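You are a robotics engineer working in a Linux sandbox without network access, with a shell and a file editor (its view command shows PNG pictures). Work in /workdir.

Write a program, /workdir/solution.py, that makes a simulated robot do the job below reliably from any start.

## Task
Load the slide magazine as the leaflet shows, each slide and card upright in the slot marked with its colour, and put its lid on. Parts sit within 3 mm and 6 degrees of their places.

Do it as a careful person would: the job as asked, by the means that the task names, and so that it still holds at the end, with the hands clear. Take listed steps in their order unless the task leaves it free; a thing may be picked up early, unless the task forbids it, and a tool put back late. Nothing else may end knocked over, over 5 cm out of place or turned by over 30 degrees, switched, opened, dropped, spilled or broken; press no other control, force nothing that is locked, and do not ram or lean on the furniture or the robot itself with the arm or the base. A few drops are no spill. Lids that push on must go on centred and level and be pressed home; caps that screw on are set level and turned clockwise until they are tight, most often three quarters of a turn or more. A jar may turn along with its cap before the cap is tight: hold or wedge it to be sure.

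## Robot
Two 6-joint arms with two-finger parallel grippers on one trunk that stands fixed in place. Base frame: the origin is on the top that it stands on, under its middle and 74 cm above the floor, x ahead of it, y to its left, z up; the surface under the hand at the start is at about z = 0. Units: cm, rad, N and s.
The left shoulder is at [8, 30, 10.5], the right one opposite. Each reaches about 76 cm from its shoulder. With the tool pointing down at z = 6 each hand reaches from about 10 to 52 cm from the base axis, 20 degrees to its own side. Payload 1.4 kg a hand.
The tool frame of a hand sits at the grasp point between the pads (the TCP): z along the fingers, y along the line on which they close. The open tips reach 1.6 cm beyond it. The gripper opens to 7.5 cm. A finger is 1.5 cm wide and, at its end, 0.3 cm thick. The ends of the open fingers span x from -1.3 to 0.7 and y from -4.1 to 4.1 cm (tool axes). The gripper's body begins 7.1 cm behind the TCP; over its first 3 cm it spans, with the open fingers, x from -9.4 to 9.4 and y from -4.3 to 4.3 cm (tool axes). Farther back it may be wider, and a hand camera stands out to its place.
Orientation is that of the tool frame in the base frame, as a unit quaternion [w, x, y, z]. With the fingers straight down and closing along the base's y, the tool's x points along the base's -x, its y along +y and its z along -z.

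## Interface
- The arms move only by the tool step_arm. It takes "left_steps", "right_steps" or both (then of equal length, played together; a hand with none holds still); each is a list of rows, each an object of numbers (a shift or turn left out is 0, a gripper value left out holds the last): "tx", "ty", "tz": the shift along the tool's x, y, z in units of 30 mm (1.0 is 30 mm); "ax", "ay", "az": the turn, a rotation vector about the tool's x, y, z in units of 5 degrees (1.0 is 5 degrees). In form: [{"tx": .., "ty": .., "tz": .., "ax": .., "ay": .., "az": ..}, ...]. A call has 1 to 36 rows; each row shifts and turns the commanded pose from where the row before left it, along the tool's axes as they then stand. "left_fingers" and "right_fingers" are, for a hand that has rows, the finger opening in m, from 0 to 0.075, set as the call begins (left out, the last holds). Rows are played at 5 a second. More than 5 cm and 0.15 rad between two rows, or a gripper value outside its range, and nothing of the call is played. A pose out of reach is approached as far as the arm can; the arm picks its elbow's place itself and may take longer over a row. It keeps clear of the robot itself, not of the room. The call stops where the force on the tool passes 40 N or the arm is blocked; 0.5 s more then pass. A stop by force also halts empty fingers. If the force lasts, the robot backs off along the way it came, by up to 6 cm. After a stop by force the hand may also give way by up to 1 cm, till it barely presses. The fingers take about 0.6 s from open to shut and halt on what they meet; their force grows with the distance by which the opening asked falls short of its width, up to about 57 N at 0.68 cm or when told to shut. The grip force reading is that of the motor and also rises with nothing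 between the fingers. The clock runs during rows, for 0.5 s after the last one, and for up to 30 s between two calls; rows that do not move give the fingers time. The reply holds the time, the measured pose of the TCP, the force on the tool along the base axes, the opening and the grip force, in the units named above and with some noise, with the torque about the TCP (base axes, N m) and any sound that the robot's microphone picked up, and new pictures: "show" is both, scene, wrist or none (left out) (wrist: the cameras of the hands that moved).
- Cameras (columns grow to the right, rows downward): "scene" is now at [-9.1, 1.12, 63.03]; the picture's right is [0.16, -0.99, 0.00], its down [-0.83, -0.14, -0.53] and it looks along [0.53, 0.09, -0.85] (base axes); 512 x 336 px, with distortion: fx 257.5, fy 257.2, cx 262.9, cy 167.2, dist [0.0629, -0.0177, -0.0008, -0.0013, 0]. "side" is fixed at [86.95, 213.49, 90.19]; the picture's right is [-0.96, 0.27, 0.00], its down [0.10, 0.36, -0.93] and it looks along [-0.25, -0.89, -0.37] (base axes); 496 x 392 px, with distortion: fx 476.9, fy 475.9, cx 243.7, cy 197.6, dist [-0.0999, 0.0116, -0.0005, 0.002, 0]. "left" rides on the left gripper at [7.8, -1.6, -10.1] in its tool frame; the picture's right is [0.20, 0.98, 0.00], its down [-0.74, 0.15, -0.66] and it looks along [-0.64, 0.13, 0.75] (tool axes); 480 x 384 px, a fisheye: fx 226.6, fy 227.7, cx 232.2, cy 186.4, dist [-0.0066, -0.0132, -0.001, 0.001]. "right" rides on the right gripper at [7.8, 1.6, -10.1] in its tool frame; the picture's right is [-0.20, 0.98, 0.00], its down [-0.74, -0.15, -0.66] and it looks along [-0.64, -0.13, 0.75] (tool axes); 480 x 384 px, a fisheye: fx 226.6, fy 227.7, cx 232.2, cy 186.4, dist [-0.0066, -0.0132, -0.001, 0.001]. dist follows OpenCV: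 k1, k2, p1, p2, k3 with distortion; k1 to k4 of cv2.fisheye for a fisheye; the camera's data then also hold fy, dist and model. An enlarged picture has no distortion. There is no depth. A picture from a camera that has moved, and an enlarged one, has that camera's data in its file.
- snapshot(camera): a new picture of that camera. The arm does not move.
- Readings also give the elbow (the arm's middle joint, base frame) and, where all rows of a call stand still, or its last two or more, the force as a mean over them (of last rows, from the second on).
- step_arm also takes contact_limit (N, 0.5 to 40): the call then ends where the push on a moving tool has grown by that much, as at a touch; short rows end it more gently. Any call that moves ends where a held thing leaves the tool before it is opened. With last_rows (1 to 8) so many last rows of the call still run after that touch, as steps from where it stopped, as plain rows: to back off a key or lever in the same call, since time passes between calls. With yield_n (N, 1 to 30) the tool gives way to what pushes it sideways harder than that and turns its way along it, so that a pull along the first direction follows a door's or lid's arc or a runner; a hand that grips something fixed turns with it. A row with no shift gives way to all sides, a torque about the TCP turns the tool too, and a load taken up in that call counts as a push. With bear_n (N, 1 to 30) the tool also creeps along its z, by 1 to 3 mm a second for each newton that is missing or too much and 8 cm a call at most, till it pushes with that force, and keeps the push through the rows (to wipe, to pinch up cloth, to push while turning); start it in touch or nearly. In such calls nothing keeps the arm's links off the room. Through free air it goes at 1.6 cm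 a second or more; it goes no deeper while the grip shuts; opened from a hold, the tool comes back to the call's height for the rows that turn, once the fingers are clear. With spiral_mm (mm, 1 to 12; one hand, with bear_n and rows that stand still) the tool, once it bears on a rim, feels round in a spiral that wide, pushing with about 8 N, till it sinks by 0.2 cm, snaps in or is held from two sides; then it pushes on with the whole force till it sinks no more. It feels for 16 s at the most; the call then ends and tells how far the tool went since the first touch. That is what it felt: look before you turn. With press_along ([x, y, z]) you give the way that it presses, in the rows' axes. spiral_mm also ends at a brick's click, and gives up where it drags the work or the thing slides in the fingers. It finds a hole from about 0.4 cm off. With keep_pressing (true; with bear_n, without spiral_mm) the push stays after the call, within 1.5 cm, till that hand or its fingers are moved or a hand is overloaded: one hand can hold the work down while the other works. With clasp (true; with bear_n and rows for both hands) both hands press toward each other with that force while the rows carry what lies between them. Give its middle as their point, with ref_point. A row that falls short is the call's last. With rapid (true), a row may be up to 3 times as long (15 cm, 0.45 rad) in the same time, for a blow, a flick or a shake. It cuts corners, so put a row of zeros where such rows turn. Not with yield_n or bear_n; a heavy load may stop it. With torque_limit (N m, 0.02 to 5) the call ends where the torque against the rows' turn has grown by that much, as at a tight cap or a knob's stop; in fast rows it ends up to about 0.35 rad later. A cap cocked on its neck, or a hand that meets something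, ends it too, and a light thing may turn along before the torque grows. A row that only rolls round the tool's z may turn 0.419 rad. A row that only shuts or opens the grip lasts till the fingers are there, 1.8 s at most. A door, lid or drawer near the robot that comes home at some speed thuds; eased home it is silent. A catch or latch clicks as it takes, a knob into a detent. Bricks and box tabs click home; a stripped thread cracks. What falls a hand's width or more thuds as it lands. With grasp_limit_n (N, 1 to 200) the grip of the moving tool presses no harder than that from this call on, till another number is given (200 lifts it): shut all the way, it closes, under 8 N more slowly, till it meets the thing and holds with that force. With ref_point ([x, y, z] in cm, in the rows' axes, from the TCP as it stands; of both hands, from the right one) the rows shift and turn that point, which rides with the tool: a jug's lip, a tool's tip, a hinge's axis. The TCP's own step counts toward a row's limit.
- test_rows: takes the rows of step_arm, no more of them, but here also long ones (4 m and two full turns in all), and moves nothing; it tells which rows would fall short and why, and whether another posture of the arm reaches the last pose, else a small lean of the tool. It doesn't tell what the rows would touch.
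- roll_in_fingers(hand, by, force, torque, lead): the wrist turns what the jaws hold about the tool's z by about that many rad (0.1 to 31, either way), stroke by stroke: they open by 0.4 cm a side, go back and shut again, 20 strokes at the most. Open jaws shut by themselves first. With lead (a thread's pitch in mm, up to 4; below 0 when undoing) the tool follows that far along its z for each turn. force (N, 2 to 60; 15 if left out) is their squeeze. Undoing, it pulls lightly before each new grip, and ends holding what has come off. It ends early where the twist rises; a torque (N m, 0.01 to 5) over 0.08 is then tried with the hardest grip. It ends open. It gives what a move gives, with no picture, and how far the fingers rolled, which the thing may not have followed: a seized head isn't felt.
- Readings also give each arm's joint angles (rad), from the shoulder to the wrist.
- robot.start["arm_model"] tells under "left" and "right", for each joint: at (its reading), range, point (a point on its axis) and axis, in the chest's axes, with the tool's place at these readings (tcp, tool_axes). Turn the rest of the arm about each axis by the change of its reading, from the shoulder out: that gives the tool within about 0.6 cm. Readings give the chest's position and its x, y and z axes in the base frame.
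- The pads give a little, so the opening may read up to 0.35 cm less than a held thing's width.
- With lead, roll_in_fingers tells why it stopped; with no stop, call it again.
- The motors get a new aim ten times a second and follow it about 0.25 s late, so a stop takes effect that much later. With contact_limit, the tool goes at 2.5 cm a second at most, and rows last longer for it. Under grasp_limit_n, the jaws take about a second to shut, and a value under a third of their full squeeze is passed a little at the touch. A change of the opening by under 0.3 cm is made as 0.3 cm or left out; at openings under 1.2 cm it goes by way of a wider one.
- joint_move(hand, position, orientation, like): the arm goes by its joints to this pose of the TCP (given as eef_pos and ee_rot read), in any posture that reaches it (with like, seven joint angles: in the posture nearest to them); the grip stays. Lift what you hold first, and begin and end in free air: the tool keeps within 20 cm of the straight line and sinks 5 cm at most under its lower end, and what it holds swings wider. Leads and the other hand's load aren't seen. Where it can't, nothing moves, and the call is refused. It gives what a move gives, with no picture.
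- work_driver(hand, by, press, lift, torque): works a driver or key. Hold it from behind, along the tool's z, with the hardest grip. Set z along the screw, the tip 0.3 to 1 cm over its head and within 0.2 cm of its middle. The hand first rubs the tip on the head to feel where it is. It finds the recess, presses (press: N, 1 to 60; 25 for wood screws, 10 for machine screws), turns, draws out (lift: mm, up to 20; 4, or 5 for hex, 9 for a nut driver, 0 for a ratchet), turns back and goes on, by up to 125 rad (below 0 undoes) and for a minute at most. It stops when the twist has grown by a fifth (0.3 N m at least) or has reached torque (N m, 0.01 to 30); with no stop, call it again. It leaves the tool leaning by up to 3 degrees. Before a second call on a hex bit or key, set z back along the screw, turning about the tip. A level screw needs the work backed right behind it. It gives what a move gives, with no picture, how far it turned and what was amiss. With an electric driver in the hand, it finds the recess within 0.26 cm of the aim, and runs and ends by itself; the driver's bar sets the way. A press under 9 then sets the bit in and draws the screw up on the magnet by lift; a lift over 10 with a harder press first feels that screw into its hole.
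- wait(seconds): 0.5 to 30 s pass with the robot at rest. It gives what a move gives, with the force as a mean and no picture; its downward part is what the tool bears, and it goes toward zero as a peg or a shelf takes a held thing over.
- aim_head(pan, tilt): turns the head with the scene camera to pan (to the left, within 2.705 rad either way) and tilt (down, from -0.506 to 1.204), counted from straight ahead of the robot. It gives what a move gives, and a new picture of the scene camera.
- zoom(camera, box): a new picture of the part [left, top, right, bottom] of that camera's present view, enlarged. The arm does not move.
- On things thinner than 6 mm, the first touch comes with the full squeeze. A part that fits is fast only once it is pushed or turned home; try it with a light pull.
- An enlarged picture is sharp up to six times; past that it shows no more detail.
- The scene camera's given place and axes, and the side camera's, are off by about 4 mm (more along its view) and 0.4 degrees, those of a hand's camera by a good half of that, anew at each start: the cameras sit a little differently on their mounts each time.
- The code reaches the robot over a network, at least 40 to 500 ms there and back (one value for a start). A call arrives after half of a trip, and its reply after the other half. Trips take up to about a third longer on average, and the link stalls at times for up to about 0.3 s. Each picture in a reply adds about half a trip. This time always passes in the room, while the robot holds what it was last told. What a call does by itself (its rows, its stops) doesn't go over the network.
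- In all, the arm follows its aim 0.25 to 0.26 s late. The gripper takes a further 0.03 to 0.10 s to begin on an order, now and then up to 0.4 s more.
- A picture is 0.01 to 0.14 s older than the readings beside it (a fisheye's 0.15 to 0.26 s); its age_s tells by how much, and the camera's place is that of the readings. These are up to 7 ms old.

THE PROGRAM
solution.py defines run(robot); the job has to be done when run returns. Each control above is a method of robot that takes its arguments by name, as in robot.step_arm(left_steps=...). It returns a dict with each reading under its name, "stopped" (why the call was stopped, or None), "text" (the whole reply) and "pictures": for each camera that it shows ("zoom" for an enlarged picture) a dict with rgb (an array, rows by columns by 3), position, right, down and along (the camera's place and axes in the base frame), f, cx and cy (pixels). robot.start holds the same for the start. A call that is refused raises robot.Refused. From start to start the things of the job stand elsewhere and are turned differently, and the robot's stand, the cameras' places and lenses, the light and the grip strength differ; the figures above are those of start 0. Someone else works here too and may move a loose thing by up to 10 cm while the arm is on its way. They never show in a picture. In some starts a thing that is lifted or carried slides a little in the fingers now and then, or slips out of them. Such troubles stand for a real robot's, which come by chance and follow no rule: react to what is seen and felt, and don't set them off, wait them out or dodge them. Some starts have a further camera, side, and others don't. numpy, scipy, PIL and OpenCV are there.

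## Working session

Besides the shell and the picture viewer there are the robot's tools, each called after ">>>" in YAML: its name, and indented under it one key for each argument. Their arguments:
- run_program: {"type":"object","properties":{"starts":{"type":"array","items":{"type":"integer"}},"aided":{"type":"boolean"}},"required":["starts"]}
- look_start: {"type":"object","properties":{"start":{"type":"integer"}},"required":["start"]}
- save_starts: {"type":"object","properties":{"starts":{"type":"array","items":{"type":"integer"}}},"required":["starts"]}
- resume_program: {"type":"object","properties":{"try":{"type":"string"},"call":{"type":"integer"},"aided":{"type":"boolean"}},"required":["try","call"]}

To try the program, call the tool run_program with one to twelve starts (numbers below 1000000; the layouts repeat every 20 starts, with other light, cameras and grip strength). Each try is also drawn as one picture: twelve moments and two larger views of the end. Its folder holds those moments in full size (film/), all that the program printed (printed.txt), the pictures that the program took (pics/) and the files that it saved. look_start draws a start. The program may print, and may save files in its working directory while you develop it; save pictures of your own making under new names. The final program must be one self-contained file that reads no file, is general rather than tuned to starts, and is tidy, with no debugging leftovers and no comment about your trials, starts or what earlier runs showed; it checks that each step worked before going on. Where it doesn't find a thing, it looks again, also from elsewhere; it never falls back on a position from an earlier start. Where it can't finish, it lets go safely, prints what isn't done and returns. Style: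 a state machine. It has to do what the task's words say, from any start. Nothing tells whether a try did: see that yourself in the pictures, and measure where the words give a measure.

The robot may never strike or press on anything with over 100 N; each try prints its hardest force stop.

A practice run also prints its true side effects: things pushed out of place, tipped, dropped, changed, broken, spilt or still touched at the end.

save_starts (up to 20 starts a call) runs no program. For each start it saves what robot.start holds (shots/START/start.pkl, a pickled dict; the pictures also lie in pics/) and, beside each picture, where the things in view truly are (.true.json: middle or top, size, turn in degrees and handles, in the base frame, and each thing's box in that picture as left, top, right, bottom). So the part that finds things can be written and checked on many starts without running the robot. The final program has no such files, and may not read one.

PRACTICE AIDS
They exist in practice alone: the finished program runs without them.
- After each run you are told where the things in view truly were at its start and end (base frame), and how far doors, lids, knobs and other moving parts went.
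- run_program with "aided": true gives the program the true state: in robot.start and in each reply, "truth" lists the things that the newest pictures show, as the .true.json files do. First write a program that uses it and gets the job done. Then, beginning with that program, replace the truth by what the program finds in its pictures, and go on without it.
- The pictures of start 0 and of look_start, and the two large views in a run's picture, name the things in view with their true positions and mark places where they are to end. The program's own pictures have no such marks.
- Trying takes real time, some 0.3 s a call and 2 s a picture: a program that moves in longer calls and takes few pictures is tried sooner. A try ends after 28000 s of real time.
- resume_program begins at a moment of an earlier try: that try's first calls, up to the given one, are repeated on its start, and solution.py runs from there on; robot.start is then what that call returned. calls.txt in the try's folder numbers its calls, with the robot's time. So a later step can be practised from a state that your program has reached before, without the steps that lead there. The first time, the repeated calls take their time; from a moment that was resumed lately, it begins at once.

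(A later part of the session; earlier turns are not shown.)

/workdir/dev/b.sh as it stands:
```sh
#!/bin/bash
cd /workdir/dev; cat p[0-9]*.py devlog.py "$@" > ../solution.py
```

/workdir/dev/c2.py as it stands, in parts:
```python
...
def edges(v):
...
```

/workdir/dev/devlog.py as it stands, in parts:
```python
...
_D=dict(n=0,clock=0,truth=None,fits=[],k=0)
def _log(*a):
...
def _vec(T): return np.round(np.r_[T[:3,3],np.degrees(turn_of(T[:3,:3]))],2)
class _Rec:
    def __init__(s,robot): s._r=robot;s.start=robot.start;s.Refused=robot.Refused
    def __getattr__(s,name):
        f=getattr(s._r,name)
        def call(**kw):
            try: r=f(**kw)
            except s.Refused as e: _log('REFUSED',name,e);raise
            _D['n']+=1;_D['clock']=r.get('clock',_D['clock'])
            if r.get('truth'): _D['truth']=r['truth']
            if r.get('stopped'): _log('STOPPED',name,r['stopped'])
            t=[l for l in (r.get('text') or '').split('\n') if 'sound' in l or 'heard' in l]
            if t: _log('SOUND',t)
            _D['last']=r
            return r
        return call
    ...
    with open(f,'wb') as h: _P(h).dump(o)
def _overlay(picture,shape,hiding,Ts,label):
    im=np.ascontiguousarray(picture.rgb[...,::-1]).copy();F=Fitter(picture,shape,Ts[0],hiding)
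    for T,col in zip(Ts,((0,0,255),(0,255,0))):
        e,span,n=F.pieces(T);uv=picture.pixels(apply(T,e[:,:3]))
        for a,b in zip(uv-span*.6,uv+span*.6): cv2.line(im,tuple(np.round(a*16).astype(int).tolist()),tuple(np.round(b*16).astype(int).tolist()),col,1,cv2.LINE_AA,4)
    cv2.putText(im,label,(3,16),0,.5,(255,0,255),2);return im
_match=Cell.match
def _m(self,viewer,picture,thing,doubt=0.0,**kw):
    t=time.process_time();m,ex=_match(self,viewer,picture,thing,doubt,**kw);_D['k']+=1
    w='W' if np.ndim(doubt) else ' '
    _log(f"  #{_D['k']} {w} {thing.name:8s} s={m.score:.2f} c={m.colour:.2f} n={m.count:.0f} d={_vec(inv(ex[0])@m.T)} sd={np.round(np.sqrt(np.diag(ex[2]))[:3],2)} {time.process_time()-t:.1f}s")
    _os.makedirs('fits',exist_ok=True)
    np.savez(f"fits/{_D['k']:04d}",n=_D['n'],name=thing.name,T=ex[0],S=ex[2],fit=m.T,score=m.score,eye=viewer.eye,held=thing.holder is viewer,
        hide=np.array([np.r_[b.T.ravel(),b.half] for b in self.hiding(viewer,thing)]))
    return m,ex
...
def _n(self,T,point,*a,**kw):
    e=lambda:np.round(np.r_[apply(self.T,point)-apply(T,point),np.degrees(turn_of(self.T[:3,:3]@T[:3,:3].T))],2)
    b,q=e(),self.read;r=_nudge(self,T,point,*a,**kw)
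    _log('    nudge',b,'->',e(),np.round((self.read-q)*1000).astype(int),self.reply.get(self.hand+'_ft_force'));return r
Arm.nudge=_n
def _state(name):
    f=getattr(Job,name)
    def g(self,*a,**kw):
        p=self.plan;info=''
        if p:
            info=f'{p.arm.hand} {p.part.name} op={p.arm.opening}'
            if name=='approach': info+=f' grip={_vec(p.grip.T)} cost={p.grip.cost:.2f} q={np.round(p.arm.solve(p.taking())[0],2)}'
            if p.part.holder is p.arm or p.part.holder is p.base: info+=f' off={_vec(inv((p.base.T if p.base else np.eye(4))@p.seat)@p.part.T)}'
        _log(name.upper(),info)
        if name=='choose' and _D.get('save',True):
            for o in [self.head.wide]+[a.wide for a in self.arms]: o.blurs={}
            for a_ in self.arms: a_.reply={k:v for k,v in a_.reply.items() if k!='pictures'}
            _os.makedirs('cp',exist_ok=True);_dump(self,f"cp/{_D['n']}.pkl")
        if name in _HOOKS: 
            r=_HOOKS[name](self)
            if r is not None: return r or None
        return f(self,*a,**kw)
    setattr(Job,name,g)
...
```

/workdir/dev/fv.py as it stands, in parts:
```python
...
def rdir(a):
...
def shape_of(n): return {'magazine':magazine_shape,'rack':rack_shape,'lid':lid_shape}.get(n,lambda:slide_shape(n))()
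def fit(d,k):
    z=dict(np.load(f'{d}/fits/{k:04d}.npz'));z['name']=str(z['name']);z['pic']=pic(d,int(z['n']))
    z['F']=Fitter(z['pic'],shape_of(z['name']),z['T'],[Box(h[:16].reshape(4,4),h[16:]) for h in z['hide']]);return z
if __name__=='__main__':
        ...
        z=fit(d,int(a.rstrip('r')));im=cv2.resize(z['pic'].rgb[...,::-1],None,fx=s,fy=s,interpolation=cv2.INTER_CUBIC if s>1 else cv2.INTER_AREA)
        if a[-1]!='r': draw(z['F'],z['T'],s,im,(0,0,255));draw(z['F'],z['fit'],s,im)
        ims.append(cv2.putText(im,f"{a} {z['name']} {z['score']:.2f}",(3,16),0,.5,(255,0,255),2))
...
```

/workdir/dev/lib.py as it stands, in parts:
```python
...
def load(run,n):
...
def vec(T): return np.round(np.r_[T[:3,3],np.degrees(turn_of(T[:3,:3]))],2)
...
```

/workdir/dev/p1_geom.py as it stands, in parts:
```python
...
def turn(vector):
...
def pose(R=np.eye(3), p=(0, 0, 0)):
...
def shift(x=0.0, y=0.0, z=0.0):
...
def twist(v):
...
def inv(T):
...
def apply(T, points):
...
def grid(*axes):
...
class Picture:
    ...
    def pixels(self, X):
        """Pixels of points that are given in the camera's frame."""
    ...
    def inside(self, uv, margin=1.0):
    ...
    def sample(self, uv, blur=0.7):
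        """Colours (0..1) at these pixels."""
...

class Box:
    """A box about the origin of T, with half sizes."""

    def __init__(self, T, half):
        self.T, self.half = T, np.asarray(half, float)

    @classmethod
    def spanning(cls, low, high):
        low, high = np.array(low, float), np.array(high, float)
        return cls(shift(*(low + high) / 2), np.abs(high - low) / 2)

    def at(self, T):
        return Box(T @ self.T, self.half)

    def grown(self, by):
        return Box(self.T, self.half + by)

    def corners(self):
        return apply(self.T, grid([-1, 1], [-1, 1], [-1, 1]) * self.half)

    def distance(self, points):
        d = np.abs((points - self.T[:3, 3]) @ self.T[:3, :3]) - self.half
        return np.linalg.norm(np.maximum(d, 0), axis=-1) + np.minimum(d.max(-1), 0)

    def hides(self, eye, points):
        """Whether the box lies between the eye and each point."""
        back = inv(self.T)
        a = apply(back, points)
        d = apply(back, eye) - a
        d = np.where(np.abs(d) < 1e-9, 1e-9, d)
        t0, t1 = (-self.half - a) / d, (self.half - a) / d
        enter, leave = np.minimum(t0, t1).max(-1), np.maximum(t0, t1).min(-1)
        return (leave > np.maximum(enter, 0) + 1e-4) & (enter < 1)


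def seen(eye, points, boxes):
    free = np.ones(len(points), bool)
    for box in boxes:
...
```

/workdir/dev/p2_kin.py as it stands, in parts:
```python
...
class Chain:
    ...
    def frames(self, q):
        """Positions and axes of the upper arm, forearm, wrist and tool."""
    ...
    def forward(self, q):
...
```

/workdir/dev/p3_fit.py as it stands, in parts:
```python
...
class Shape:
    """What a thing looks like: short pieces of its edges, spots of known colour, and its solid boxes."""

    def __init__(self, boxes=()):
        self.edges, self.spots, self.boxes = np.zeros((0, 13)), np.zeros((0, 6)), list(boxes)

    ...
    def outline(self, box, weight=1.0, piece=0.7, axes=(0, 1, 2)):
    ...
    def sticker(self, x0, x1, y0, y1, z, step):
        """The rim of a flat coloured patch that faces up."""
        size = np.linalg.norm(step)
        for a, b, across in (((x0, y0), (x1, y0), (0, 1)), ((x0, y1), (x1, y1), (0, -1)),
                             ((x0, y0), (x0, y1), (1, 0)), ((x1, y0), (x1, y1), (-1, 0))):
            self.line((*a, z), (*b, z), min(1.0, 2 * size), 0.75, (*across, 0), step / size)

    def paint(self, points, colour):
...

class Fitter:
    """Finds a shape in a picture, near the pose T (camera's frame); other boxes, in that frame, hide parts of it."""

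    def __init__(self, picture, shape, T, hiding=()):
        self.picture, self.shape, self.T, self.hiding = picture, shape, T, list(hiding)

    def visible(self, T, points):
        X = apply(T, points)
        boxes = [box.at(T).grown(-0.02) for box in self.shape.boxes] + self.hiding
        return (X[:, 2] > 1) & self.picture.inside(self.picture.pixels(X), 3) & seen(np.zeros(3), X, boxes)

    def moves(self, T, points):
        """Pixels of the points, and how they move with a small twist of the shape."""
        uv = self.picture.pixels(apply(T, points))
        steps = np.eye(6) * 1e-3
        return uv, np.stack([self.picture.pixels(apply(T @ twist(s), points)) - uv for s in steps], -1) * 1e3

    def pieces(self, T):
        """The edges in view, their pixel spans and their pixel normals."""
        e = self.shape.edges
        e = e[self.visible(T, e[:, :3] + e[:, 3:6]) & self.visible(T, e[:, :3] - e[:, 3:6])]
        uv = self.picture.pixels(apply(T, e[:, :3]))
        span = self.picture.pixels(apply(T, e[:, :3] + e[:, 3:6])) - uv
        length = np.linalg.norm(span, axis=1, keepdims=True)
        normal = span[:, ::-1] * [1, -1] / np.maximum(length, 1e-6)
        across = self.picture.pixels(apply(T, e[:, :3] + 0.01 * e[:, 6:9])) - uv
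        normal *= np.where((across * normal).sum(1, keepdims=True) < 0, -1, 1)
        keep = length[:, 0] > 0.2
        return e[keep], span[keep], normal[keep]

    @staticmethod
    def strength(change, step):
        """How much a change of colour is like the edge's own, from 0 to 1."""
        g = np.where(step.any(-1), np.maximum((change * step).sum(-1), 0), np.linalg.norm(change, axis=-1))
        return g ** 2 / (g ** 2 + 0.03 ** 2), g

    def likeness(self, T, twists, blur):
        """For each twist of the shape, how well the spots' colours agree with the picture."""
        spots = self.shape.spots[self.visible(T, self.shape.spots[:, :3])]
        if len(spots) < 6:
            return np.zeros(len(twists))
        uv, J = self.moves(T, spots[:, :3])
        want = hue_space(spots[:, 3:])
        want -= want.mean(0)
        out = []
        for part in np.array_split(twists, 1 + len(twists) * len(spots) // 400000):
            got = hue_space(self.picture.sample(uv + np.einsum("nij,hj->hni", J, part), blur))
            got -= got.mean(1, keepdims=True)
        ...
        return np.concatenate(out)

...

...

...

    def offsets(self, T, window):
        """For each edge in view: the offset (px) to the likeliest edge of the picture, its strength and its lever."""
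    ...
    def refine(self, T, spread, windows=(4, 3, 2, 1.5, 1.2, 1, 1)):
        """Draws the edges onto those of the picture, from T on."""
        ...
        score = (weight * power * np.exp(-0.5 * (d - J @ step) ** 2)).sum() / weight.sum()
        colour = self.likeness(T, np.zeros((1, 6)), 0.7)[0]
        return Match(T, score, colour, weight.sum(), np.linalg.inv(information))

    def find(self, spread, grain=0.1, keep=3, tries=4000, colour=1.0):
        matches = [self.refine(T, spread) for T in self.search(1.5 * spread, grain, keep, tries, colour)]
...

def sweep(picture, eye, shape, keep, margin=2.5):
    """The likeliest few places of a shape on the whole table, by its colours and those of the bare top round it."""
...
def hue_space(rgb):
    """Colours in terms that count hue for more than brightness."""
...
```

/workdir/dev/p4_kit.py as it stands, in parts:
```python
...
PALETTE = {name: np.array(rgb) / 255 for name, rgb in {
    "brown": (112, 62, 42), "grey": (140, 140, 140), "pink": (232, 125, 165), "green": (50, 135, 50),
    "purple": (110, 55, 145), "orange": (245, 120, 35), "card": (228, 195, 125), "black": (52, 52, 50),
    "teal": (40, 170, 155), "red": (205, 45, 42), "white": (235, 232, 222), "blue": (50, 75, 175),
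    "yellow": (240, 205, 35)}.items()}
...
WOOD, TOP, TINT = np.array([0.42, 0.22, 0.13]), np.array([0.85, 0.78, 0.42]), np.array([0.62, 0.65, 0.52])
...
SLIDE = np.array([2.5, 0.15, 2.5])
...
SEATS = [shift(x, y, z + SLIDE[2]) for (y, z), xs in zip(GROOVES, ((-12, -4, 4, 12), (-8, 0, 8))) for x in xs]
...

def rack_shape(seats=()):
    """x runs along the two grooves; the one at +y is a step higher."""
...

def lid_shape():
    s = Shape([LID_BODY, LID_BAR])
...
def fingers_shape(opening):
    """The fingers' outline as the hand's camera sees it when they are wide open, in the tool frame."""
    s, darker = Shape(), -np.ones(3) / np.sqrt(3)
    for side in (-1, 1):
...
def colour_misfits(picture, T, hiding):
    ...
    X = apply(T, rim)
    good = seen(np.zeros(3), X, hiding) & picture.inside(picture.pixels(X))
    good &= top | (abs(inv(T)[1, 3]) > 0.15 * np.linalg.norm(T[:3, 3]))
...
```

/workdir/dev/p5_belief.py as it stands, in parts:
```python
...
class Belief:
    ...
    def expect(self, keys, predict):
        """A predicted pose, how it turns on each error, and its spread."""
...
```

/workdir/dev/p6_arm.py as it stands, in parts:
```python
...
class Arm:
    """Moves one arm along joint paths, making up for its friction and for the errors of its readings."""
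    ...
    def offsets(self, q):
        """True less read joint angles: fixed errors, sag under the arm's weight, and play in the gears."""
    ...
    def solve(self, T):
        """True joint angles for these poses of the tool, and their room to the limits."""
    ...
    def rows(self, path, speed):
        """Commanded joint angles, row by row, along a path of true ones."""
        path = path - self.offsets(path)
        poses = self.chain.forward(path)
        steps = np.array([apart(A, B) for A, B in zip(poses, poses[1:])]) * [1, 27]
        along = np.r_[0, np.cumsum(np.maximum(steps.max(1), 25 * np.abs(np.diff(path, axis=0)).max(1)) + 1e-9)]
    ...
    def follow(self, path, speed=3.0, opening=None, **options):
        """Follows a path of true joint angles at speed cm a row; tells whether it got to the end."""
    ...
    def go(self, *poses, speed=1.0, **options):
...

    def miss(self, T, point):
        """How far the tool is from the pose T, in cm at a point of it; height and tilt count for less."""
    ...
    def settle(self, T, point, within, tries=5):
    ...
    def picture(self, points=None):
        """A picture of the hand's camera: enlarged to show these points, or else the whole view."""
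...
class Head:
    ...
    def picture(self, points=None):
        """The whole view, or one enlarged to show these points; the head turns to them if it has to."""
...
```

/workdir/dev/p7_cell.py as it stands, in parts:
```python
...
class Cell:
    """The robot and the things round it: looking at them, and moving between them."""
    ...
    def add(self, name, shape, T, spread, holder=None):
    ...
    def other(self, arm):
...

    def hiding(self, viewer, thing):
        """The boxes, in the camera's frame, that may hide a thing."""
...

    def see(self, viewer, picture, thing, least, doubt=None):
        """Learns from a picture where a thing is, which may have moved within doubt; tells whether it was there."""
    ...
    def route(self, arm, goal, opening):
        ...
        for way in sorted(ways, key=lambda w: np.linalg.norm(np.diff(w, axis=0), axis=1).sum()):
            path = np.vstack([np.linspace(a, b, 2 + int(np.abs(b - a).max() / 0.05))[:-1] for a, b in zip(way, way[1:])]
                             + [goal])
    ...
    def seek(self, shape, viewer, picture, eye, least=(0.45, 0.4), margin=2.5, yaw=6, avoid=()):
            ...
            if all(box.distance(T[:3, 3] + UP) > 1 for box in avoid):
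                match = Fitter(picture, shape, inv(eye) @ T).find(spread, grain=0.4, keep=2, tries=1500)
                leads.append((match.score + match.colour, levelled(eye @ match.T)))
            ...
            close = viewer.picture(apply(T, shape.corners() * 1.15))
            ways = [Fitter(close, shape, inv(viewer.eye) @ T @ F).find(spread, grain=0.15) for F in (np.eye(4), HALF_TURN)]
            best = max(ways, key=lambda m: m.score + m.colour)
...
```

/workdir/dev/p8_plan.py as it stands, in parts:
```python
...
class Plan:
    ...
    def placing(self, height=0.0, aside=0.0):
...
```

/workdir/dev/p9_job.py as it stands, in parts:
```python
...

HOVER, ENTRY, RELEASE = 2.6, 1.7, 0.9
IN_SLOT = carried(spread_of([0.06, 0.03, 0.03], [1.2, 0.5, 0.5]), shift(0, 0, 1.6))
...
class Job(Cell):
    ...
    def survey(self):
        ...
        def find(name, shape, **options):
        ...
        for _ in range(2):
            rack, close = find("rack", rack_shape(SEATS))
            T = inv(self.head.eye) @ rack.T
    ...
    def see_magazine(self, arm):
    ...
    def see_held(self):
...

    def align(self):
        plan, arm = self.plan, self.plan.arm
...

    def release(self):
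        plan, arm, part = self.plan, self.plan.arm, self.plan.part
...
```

View /workdir/v/a.png

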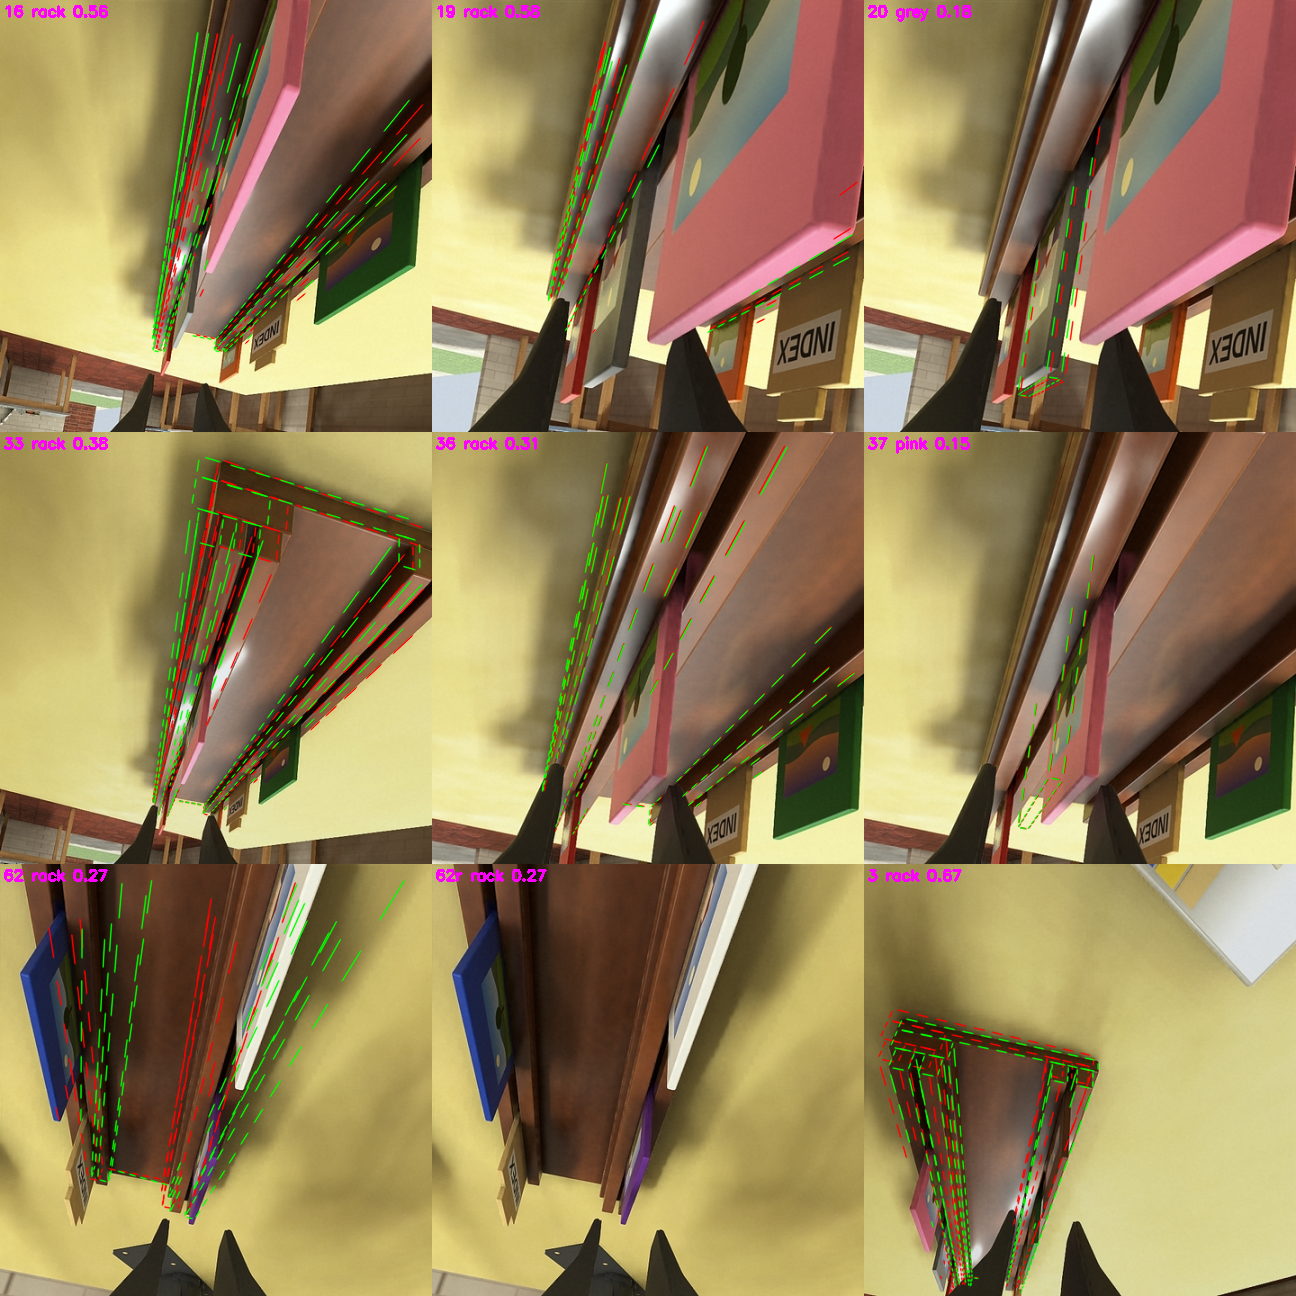

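```bash
cd /workdir/dev; cp p3_fit.py old_p3.txt; python3 - <<'EOF'
s=open('p1_geom.py').read()
a=s.index('class Box:')
s=s[:a]+'''class Box:
    """A box about the origin of T, with half sizes, and its colour where that is known."""

    def __init__(self, T, half, colour=None):
        self.T, self.half, self.colour = T, np.asarray(half, float), colour

    @classmethod
    def spanning(cls, low, high, colour=None):
        low, high = np.array(low, float), np.array(high, float)
        return cls(shift(*(low + high) / 2), np.abs(high - low) / 2, colour)

    def at(self, T):
        return Box(T @ self.T, self.half, self.colour)

    def grown(self, by):
        return Box(self.T, self.half + by, self.colour)

    def corners(self):
        return apply(self.T, grid([-1, 1], [-1, 1], [-1, 1]) * self.half)

    def distance(self, points):
        d = np.abs((points - self.T[:3, 3]) @ self.T[:3, :3]) - self.half
        return np.linalg.norm(np.maximum(d, 0), axis=-1) + np.minimum(d.max(-1), 0)

    def depth(self, points):
        """Where the rays from the origin through these points enter the box, as shares of the way to them."""
        eye, d = inv(self.T)[:3, 3], points @ self.T[:3, :3]
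        d = np.where(np.abs(d) < 1e-9, 1e-9, d)
        t0, t1 = (-self.half - eye) / d, (self.half - eye) / d
        enter, leave = np.minimum(t0, t1).max(-1), np.maximum(t0, t1).min(-1)
        return np.where((leave > enter) & (enter > 0), enter, np.inf)


def seen(points, boxes):
    """Whether points can be seen from the origin, past these boxes."""
    return np.all([np.ones(len(points), bool)] + [box.depth(points) > 1 for box in boxes], axis=0)
'''
open('p1_geom.py','w').write(s)

s=open('p3_fit.py').read()
s=s.replace('''        size = np.linalg.norm(step)
        for a, b''','''        for a, b''').replace("min(1.0, 2 * size), 0.75, (*across, 0), step / size)","min(1.0, 2 * np.linalg.norm(step)), 0.75, (*across, 0), step)")
a=s.index('class Fitter:');b=s.index('    def offsets')
s=s[:a]+'''class Fitter:
    """Finds a shape in a picture, near the pose T (camera's frame); other boxes, in that frame, hide parts of it."""

    def __init__(self, picture, shape, T, hiding=()):
        self.picture, self.shape, self.T, self.hiding = picture, shape, T, list(hiding)
        self.edges = shape.edges if shape.ground is None else self.shaded()

    def shaded(self):
        """The edges, each with the step between the colours of the boxes, or the ground, on its two sides."""
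        e, R, boxes = self.shape.edges.copy(), self.T[:3, :3], self.shape.boxes
        X = apply(self.T, e[:, :3])
        across = np.cross(X, e[:, 3:6] @ R.T)
        across /= np.linalg.norm(across, axis=1, keepdims=True) + 1e-9
        colours = np.array([box.colour for box in boxes] + [self.shape.ground])
        before, after = (colours[np.argmin([box.at(self.T).depth(X + side * across) for box in boxes]
                                           + [np.full(len(X), 9.0)], axis=0)] for side in (-0.06, 0.06))
        size = np.linalg.norm(after - before, axis=1)
        e[:, 6:9], e[:, 9:12] = across @ R, (after - before) * (size[:, None] > 0.35)
        e[:, 12] *= np.where(size > 0, 1.5, 0.4)
        return e

    def visible(self, T, points):
        X = apply(T, points)
        boxes = [box.at(T).grown(-0.02) for box in self.shape.boxes] + self.hiding
        return (X[:, 2] > 1) & self.picture.inside(self.picture.pixels(X), 3) & seen(X, boxes)

    def moves(self, T, points):
        """Pixels of the points, and how they move with a small twist of the shape."""
        uv = self.picture.pixels(apply(T, points))
        steps = np.eye(6) * 1e-3
        return uv, np.stack([self.picture.pixels(apply(T @ twist(s), points)) - uv for s in steps], -1) * 1e3

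    def pieces(self, T):
        """The edges in view, their pixel spans and their pixel normals."""
        e = self.edges
        e = e[self.visible(T, np.vstack([e[:, :3] + e[:, 3:6], e[:, :3] - e[:, 3:6]])).reshape(2, -1).all(0)]
        uv = self.picture.pixels(apply(T, e[:, :3]))
        span = self.picture.pixels(apply(T, e[:, :3] + e[:, 3:6])) - uv
        length = np.linalg.norm(span, axis=1, keepdims=True)
        normal = span[:, ::-1] * [1, -1] / np.maximum(length, 1e-6)
        across = self.picture.pixels(apply(T, e[:, :3] + 0.01 * e[:, 6:9])) - uv
        normal *= np.where((across * normal).sum(1, keepdims=True) < 0, -1, 1)
        keep = length[:, 0] > 0.2
        return e[keep], span[keep], normal[keep]

    @staticmethod
    def strength(change, step):
        """How much a change of colour over a pixel is like the edge's own, from 0 to 1."""
        size = np.linalg.norm(step, axis=-1)
        g = np.where(size > 0, np.maximum((change * step).sum(-1), 0) / (size + 1e-9), np.linalg.norm(change, axis=-1))
        return g ** 2 / (g ** 2 + (0.028 + 0.025 * size) ** 2), g

    def landings(self, T, twists, points):
        """The pixels of the points for each twist of the shape."""
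        X = points @ np.swapaxes(T[:3, :3] @ turn(twists[:, 3:]), 1, 2) + apply(T, twists[:, :3])[:, None]
        return self.picture.pixels(X)

    def likeness(self, T, twists, spots, blur):
        """For each twist of the shape, how well the spots' colours agree with the picture."""
        if len(spots) < 6:
            return np.zeros(len(twists))
        want = hue_space(spots[:, 3:])
        want -= want.mean(0)
        got = hue_space(self.picture.sample(self.landings(T, twists, spots[:, :3]), blur))
        got -= got.mean(1, keepdims=True)
        return (got * want).sum((1, 2)) / np.sqrt(((got ** 2).sum((1, 2)) + 1e-3) * (want ** 2).sum() + 1e-9)

    def spots(self, T):
        return self.shape.spots[self.visible(T, self.shape.spots[:, :3])]

    def search(self, spread, keep, tries):
        """The best few poses within the spread (a covariance of twists), looked for from coarse to fine."""
        random = np.random.default_rng(0)
        values, axes = np.linalg.eigh(spread)
        root = axes * np.sqrt(np.maximum(values, 0))
        (e, _, normal), spots = self.pieces(self.T), self.spots(self.T)
        if len(e) < 6:
            return []

        def merit(units, blur):
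            at = self.landings(self.T, units @ root.T, e[:, :3])
            change = self.picture.sample(at + normal * blur, blur) - self.picture.sample(at - normal * blur, blur)
            return (self.strength(change * 0.3, e[:, 9:12])[0] @ e[:, 12] / e[:, 12].sum()
                    + self.likeness(self.T, units @ root.T, spots, blur) - 0.004 * (units ** 2).sum(1))

        J = self.moves(self.T, e[:, :3])[1].reshape(-1, 6) @ root
        gains, ways = np.linalg.eigh(J.T @ J / len(e))
        gains, blurs = np.sqrt(np.maximum(gains, 1e-9)), [1.0, 1.0, 1.5]
        while np.maximum(1, 3 * gains / blurs[-1]).prod() > tries:
            blurs.append(1.5 * blurs[-1])
        units = random.normal(size=(tries, 6)) * 1.4
        scores, found = np.concatenate([merit(part, blurs[-1]) for part in np.array_split(units, 8)]), []
        for _ in range(3 * keep):
            best = units[np.argmax(scores)]
            scores[np.linalg.norm((units - best) @ ways * gains, axis=1) < 3 * blurs[-1]] = -9
            for blur in [blurs[-1]] + blurs[::-1]:
                near = best + random.normal(size=(90, 6)) * np.minimum(1.2 * blur / gains, 0.5) @ ways.T
                near[0] = best
                values = merit(near, blur)
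                best = near[np.argmax(values)]
            found.append((values.max(), self.T @ twist(root @ best)))
        return [T for _, T in sorted(found, key=lambda pair: -pair[0])[:keep]]

'''+s[b:]
s=s.replace("colour = self.likeness(T, np.zeros((1, 6)), 0.7)[0]","colour = self.likeness(T, np.zeros((1, 6)), self.spots(T), 0.7)[0]")
a=s.index('    def find(self');b=s.index('def sweep')
s=s[:a]+'''    def find(self, spread, keep=3, tries=2400):
        matches = [self.refine(T, spread) for T in [self.T] + self.search(spread, keep, tries)]
        return max(matches, key=lambda m: m.score + m.colour)


'''+s[b:]
s=s.replace('''    def __init__(self, boxes=()):
        self.edges, self.spots, self.boxes = np.zeros((0, 13)), np.zeros((0, 6)), list(boxes)''','''    def __init__(self, boxes=(), ground=None):
        self.edges, self.spots, self.boxes, self.ground = np.zeros((0, 13)), np.zeros((0, 6)), list(boxes), ground''')
open('p3_fit.py','w').write(s)

s=open('p4_kit.py').read()
a=s.index('def rack_shape');b=s.index('def lid_shape')
s=s[:a]+'''def rack_shape():
    """x runs along the two grooves; the one at +y is a step higher."""
    s = Shape([Box.spanning((-15, -4.5, 0), (15, 4.5, 0.8), WOOD), Box.spanning((-15, 2.13, 0.8), (15, 4.5, 2.0), WOOD),
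               *[Box.spanning((-15, y + side * 0.21, z), (15, y + side * 0.96, z + 1.2), WOOD)
                 for y, z in GROOVES for side in (-1, 1)]], TOP)
    for box in s.boxes:
        s.outline(box, 0.7, 1.5, axes=[0])
        s.outline(box, 1.0, 0.8, axes=[1, 2])
    along = np.linspace(-14, 14, 15)
    for y, z in ((-3.9, 2.0), (-1.2, 0.8), (1.0, 0.8), (2.7, 3.2), (3.9, 3.2)):
        s.paint(grid(along, [y], [z]), WOOD)
    s.paint(grid(along, [-5.6, 5.6], [0]), TOP)
    s.paint(grid([-16.5, 16.5], [-3, 0, 3], [0]), TOP)
    return s


def slide_shape(name):
    """x runs along the top edge and y through the faces."""
    colour = PALETTE.get(name, WOOD + 0.1)
    tab = [Box.spanning((-1.25, -0.15, 2.5), (1.25, 0.15, 3.4), colour)] * (name == "card")
    s = Shape([Box(np.eye(4), SLIDE, colour)] + tab)
    for box in s.boxes:
        trimmed = box.grown(-0.012)
        s.outline(trimmed, 0.5, 0.6, axes=[0, 2])
        s.outline(trimmed, 2.0, axes=[1])
    return s


def loaded(rack, slides):
    """The shape of a rack with slides in it; each is a name and a pose."""
    s = Shape(ground=TOP).add(rack, np.eye(4))
    for name, T in slides:
        s.add(slide_shape(name), T)
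        if name in PALETTE:
            frame = np.vstack([grid([-2.1, 2.1], [-0.15, 0.15], [0, 1, 2]), grid([-1, 0, 1], [-0.15, 0.15], [2]),
                               grid([-2.5, 2.5], [0], [0, 1, 2]), grid([-2, -1.5, 1.5, 2], [0], [2.5])])
            s.paint(apply(T, frame), 0.85 * PALETTE[name])
    return s


'''+s[b:]
s=s.replace("s, darker = Shape(), -np.ones(3) / np.sqrt(3)","s, darker = Shape(), np.full(3, -0.2)")
s=s.replace("seen(np.zeros(3), X, hiding)","seen(X, hiding)")
open('p4_kit.py','w').write(s)

s=open('p7_cell.py').read()
s=s.replace(".find(spread, grain=0.4, keep=2, tries=1500)",".find(spread, keep=1, tries=1000)").replace(".find(spread, grain=0.15)",".find(spread)")
a=s.index('    def hiding(self');b=s.index('    def see(self')
s=s[:a]+'''    def hiding(self, viewer, shown):
        """The boxes, in the camera's frame, that may hide the things to be shown."""
        boxes = [box for thing in self.things if thing not in shown and thing.name != "lid" for box in thing.boxes()]
        back = inv(viewer.eye)
        return [box.at(back).grown(-0.02) for box in boxes + (viewer.boxes() if viewer in self.arms else [])]

    def match(self, viewer, picture, thing, doubt=0.0):
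        """Fits a thing to a picture, within what is known of it and a further spread; a rack counts with its slides."""
        T, H, spread = self.belief.expect(viewer.keys + thing.keys, lambda: inv(viewer.eye) @ thing.T)
        slides = [other for other in self.things if other.holder is thing and thing.name == "rack"]
        shape = loaded(thing.shape, [(slide.name, slide.local) for slide in slides]) if slides else thing.shape
        fitter = Fitter(picture, shape, T, self.hiding(viewer, [thing] + slides))
        return fitter.find(spread + doubt), (T, H, spread + doubt)

'''+s[b:]
open('p7_cell.py','w').write(s)
s=open('p9_job.py').read()
s=s.replace('find("rack", rack_shape(SEATS))','find("rack", loaded(rack_shape(), [("slide", seat) for seat in SEATS]))')
open('p9_job.py','w').write(s)

s=open('devlog.py').read()
s=s.replace("""        hide=np.array([np.r_[b.T.ravel(),b.half] for b in self.hiding(viewer,thing)]))""","""        kids=[o.name for o in kids],kidT=[o.local for o in kids],hide=np.array([np.r_[b.T.ravel(),b.half] for b in self.hiding(viewer,[thing]+kids)]))""")
s=s.replace("    _os.makedirs('fits',exist_ok=True)\n","    _os.makedirs('fits',exist_ok=True);kids=[o for o in self.things if o.holder is thing and thing.name=='rack']\n")
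s=s.replace("b,q=e(),self.read;r=","b,q,l=e(),self.read,self.aim-self.read;r=")
s=s.replace("np.round((self.read-q)*1000).astype(int),self.reply.get(self.hand+'_ft_force'))","_mr(self.read-q),'lag',_mr(l),_mr(self.aim-self.read),self.reply.get(self.hand+'_ft_force'))")
s=s.replace("class _Rec:","def _mr(v): return np.round(np.array(v)*1000).astype(int)\nclass _Rec:")
a=s.index('def _overlay');b=s.index('_match=Cell.match');s=s[:a]+s[b:]
open('devlog.py','w').write(s)

s=open('fv.py').read()
s=s.replace("""    z['F']=Fitter(z['pic'],shape_of(z['name']),z['T'],[Box(h[:16].reshape(4,4),h[16:]) for h in z['hide']]);return z""","""    hide=[Box(h[:16].reshape(4,4),h[16:]) for h in z['hide']];shape=shape_of(z['name']);kids=list(zip(z.get('kids',[]),z.get('kidT',[])))
    if z['name']=='rack' and 'kids' not in z:
        from reach import SEAT
        rk='A' if (z['eye']@z['T'])[0,3]>40 else 'B';keep=[]
        for b in hide:
            L=inv(z['T'])@b.T
            if abs(b.half[1]-.13)<.01 and abs(abs(L[1,3])-3.3)<.5 and abs(L[0,3])<14:
                if b.half[0]>2: kids+=[(n.rstrip('AB'),shift(x,3.3 if u else -3.3,4.5 if u else 3.3)) for n,(r,x,u) in SEAT.items() if r==rk and abs(x-L[0,3])<1 and u==(L[1,3]>0)]
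            else: keep.append(b)
        hide=keep
    if kids: shape=loaded(shape,[(str(n),T) for n,T in kids])
    z['F']=Fitter(z['pic'],shape,z['T'],hide);return z""")
s=s.replace("        if a[-1]!='r':","        if os.environ.get('REFIT'): m=z['F'].find(z['S']);z['fit'],z['score']=m.T,m.score\n        if a[-1]!='r':")
open('fv.py','w').write(s)
EOF
cat > rf.py <<'EOF'
from fv import *
d=rdir(sys.argv[1])
ks=[int(a) for a in sys.argv[3:]] or [int(f[-8:-4]) for f in sorted(glob.glob(d+'/fits/*.npz'))]
for k in ks:
    z=np.load(f'{d}/fits/{k:04d}.npz');n=str(z['name'])
    if sys.argv[2] not in ('all',n) and not (sys.argv[2]=='slide' and n in PALETTE): continue
    z=fit(d,k);t=time.time();m=z['F'].find(z['S']);t=time.time()-t
    print(k,n,f"old {z['score']:.2f} new {m.score:.2f} c={m.colour:.2f} n={m.count:.0f}",vec(inv(z['T'])@m.T),vec(inv(z['fit'])@m.T),f'{t:.1f}s')
EOF
python3 rf.py 14 rack; python3 rf.py 14 magazine 1 2 9 11 13 26
```

```text
3 rack old 0.67 new 0.57 c=0.60 n=257 [-0.32 -0.52 -0.12 -0.26 -0.06  0.85] [-0.03  0.01 -0.06 -0.2  -0.14 -0.05] 1.1s
5 rack old 0.55 new 0.47 c=0.62 n=93 [ 0.01  0.01 -0.05 -0.09  0.05  0.17] [ 0.05  0.03 -0.04 -0.04  0.04 -0.13] 0.7s
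16 rack old 0.56 new 0.69 c=0.56 n=258 [ 0.06  0.28 -0.05  0.56  0.08 -0.21] [ 0.01 -0.23 -0.22 -0.07 -0.04 -0.74] 0.9s
17 rack old 0.35 new 0.69 c=0.56 n=258 [ 0.07  0.28 -0.05  0.57  0.08 -0.21] [-0.01 -1.13 -0.06  0.52  0.08 -4.4 ] 1.1s
19 rack old 0.58 new 0.53 c=0.47 n=189 [ 0.08 -0.05 -0.13 -0.04  0.14 -0.73] [ 0.06  0.03 -0.27 -0.01  0.03 -0.1 ] 0.8s
33 rack old 0.38 new 0.64 c=0.42 n=295 [-0.13 -0.09 -0.25 -0.04 -0.24 -0.19] [-0.17 -0.38 -0.24 -0.19 -0.29 -1.38] 0.9s
34 rack old 0.33 new 0.65 c=0.42 n=295 [-0.14 -0.09 -0.25 -0.03 -0.24 -0.2 ] [-0.78 -1.15 -0.22 -0.02 -0.14 -3.89] 1.1s
36 rack old 0.31 new 0.30 c=0.43 n=169 [ 0.08 -0.22 -0.12  0.2  -0.15 -0.54] [ 0.08 -0.25 -0.16  0.21 -0.18 -0.31] 0.8s
47 rack old 0.77 new 0.64 c=0.67 n=201 [ 0.17 -0.02 -0.07 -0.07 -0.15 -0.43] [ 0.05 -0.    0.    0.07 -0.02  0.01] 0.8s
49 rack old 0.53 new 0.44 c=0.49 n=76 [ 0.03 -0.02 -0.06 -0.2  -0.04  0.09] [ 0.04  0.01 -0.01 -0.16 -0.   -0.01] 0.6s
62 rack old 0.27 new 0.69 c=0.82 n=155 [ 0.06  0.63 -0.05 -0.17 -1.38 -0.14] [-0.03 -1.88 -0.04 -0.28 -1.07  6.92] 0.9s
63 rack old 0.27 new 0.70 c=0.81 n=155 [ 0.06  0.63 -0.05 -0.18 -1.39 -0.14] [-0.04 -1.89 -0.07 -0.02 -1.18  7.03] 0.9s
1 magazine old 0.81 new 0.79 c=0.84 n=164 [ 1.17 -0.95 -0.16 -0.83 -2.61  0.69] [-0. -0.  0. -0.  0.  0.] 0.7s
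2 magazine old 0.85 new 0.83 c=0.94 n=152 [-0.05  0.11 -0.02  0.06 -0.05 -0.09] [ 0. -0. -0. -0. -0.  0.] 0.5s
9 magazine old 0.82 new 0.80 c=0.93 n=161 [-0.02  0.01 -0.    0.1  -0.01 -0.1 ] [ 0.  0.  0.  0. -0. -0.] 0.5s
11 magazine old 0.83 new 0.81 c=0.95 n=149 [-0.    0.01 -0.01  0.04  0.04 -0.  ] [ 0.  0.  0. -0. -0. -0.] 0.5s
13 magazine old 0.81 new 0.80 c=0.94 n=149 [ 0.   -0.03 -0.01  0.02  0.07  0.03] [ 0. -0. -0. -0. -0.  0.] 0.5s
26 magazine old 0.78 new 0.77 c=0.96 n=137 [ 0.05  0.03 -0.05 -0.08  0.11  0.01] [ 0.   -0.   -0.   -0.   -0.01  0.  ] 0.5s
```

```bash
cd /workdir/dev; REFIT=1 python3 fv.py 14 3 1 3 5 16 33 36 62
```

```text
(no output)
```

View /workdir/v/a.png

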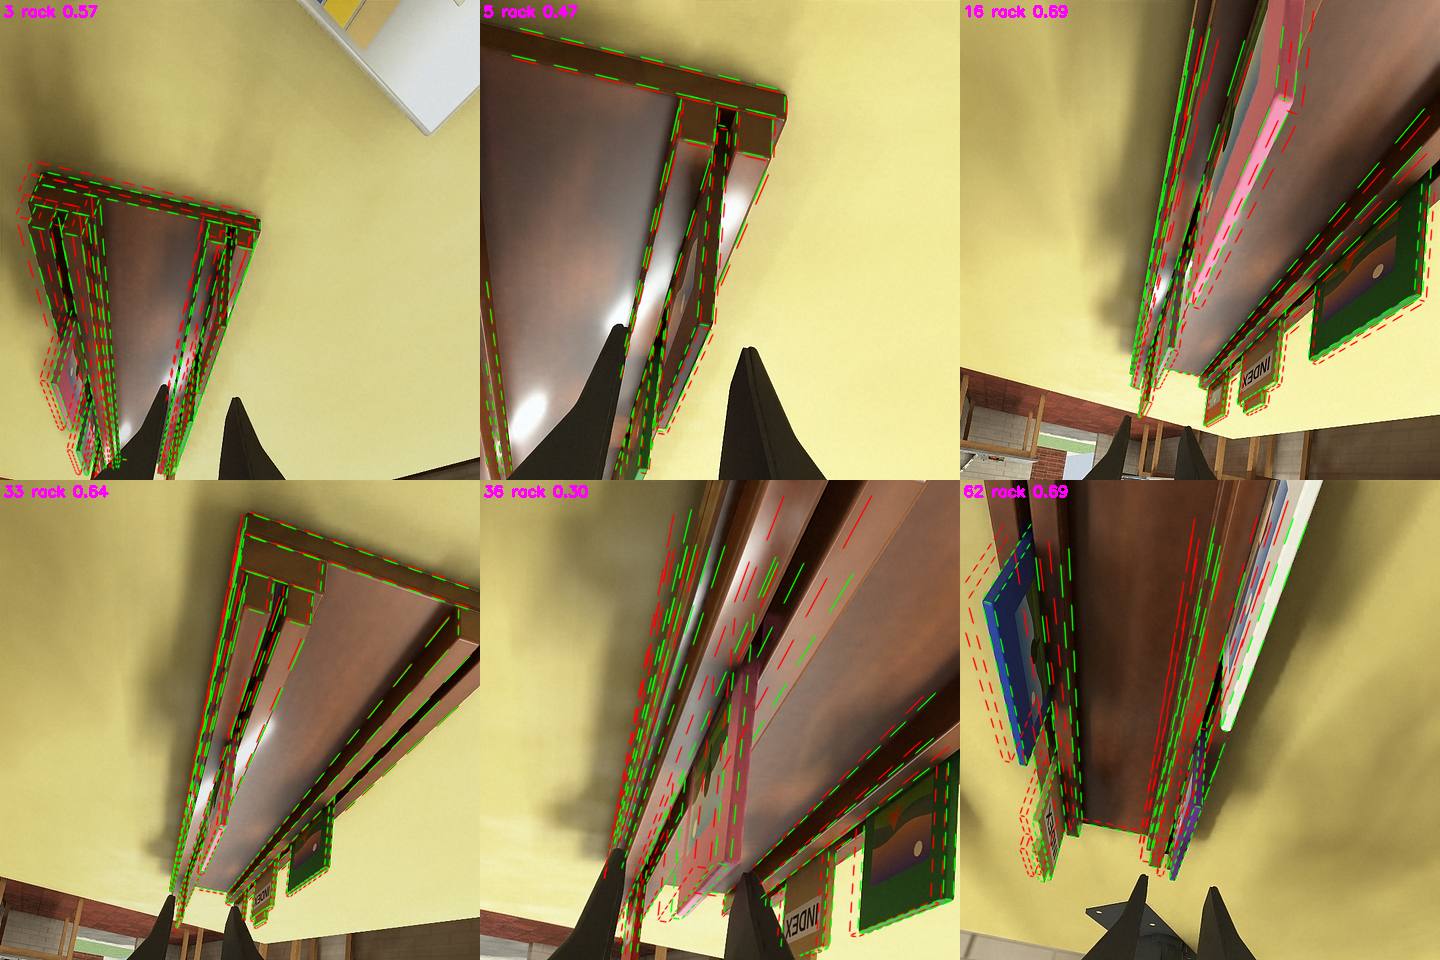

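```bash
cd /workdir/dev; python3 - <<'EOF'
s=open('p6_arm.py').read()
s=s.replace('''    def miss(self''','''    def swung(self, q, point, down):
        """The joint angles at which a point of the tool is this much lower, by a turn of the shoulder alone."""
        lever = apply(self.chain.forward(q) @ self.mount, point) - self.chain.frames(q)[0][0]
        return q + np.eye(6)[1] * down / np.hypot(*lever[:2])

    def dip(self, point, down):
        """Lowers a point of the tool by the shoulder alone: friction holds the other joints, so it keeps its course."""
        return self.follow(np.linspace(self.q, self.swung(self.q, point, down), 4), 0.3)

    def miss(self''')
s=s.replace('''        path = path - self.offsets(path)
''','''        path = path - self.offsets(path)
        path[:, np.ptp(path + self.offsets(path), axis=0) < 2e-4] = self.read[np.ptp(path + self.offsets(path), axis=0) < 2e-4]
''') if 0 else s
s=s.replace('''        path = path - self.offsets(path)
''','''        path = np.where(np.ptp(path, axis=0) > 1e-6, path - self.offsets(path), self.read)
''')
open('p6_arm.py','w').write(s)
s=open('p9_job.py').read()
a=s.index('    def align');b=s.index('    def release')
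s=s[:a]+'''    def hover(self):
        """The tool's pose from which a dip takes the part's foot through the mouth of its seat."""
        arm = self.plan.arm
        q = arm.swung(arm.solve(self.plan.placing(MOUTH))[0], self.foot(), MOUTH - HOVER)
        return arm.chain.forward(q) @ arm.mount

    def foot(self):
        return apply(self.plan.part.local, (0, 0, -SLIDE[2]))

    def height(self):
        """How far the held part's foot is above its seat."""
        plan = self.plan
        return apply(plan.arm.T, self.foot())[2] - apply(plan.placing(), self.foot())[2]

    def align(self):
        plan, arm = self.plan, self.plan.arm
        arm.go(plan.placing(HOVER + 1, -0.6), self.hover())
        self.see_held()
        self.see_magazine(arm)
        arm.settle(self.hover(), self.foot(), 0.1)
        return self.insert

    def insert(self):
        plan, arm = self.plan, self.plan.arm
        for height in (ENTRY, RELEASE, RELEASE):
            if self.height() > height + 0.25:
                arm.dip(self.foot(), min(self.height() - height, 1.2))
        self.see_held()
        self.see_magazine(arm)
        return self.release

'''+s[b:]
s=s.replace("HOVER, ENTRY, RELEASE = 2.6, 1.7, 0.9","HOVER, MOUTH, ENTRY, RELEASE = 2.65, 1.85, 1.5, 0.9")
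open('p9_job.py','w').write(s)
s=open('devlog.py').read()
s=s.replace("def _state(name):","""_dip=Arm.dip
def _d(self,point,down):
    j=_D['job'];p=j.plan;e=lambda:np.round(np.r_[apply(inv(p.base.T@p.seat),apply(self.T,point))+[0,0,2.5],_vec(inv(p.base.T@p.seat)@p.part.T)[3:]],2)
    b,q,l=e(),self.read,self.aim-self.read;r=_dip(self,point,down)
    _log(f'    dip {down:.2f}',b,'->',e(),_mr(self.read-q),'lag',_mr(l),_mr(self.aim-self.read),_mr(self.lag[:,1]),self.reply.get(self.hand+'_ft_force'));return r
Arm.dip=_d
def _state(name):""")
open('devlog.py','w').write(s)
EOF
./b.sh; python3 mock.py 8; tail -7 /tmp/mock/log.txt; python3 mock.py 2; tail -7 /tmp/mock/log.txt
```

```text
[337 0s]     nudge [ 0.04  0.14 -0.   -0.05  0.01  0.28] -> [ 0.01  0.05 -0.01 -0.27  0.09  0.23] [ 0  0  0  0 -7  0] lag [0 0 0 0 0 0] [0 0 0 0 0 0] [0, 0, 0]
[337 0s] INSERT left card op=0.22999999999999998 off=[ 0.1  -0.06  2.64 -1.4  -0.4   0.24]
[338 0s]     dip 1.14 [ 0.12 -0.12  2.64 -1.4  -0.4   0.24] -> [0.01 0.1  1.51 0.4  0.54 0.24] [ 0 35  0  0  0  0] lag [0 0 0 0 0 0] [0 0 0 0 0 0] [0 0] [0, 0, 0]
[339 0s]     dip 0.61 [0.01 0.1  1.51 0.4  0.54 0.24] -> [-0.06  0.23  0.9   1.36  1.04  0.24] [ 0 19  0  0  0  0] lag [0 0 0 0 0 0] [0 0 0 0 0 0] [0 0] [0, 0, 0]
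[341 0s] RELEASE left card op=0.22999999999999998 off=[-0.01  0.17  0.9   1.36  1.04  0.24]
[345 0s] CHOOSE left card op=0.9000000000000001 off=[0. 0. 0. 0. 0. 0.]
[345 0s] END cpu 16.921233416
[326 0s] ALIGN left card op=0.22999999999999998 off=[0.05 0.59 4.7  0.   0.04 0.27]
[329 0s] INSERT left card op=0.22999999999999998 off=[-0.11 -0.29  2.66 -4.21  0.65 -0.29]
[330 0s]     dip 1.17 [-0.14 -0.48  2.67 -4.21  0.65 -0.29] -> [-0.04  0.22  1.54  1.67 -0.23 -0.28] [  0 104   0   0   0   0] lag [0 0 0 0 0 0] [0 0 0 0 0 0] [0 0] [0, 0, 0]
[331 0s]     dip 0.64 [-0.04  0.22  1.54  1.67 -0.23 -0.28] -> [ 0.03  0.68  0.91  5.08 -0.74 -0.28] [ 0 60  0  0  0  0] lag [0 0 0 0 0 0] [0 0 0 0 0 0] [0 0] [0, 0, 0]
[333 0s] RELEASE left card op=0.22999999999999998 off=[-0.    0.46  0.9   5.08 -0.74 -0.28]
[337 0s] CHOOSE left card op=0.9000000000000001 off=[0. 0. 0. 0. 0. 0.]
[337 0s] END cpu 16.513217546
```

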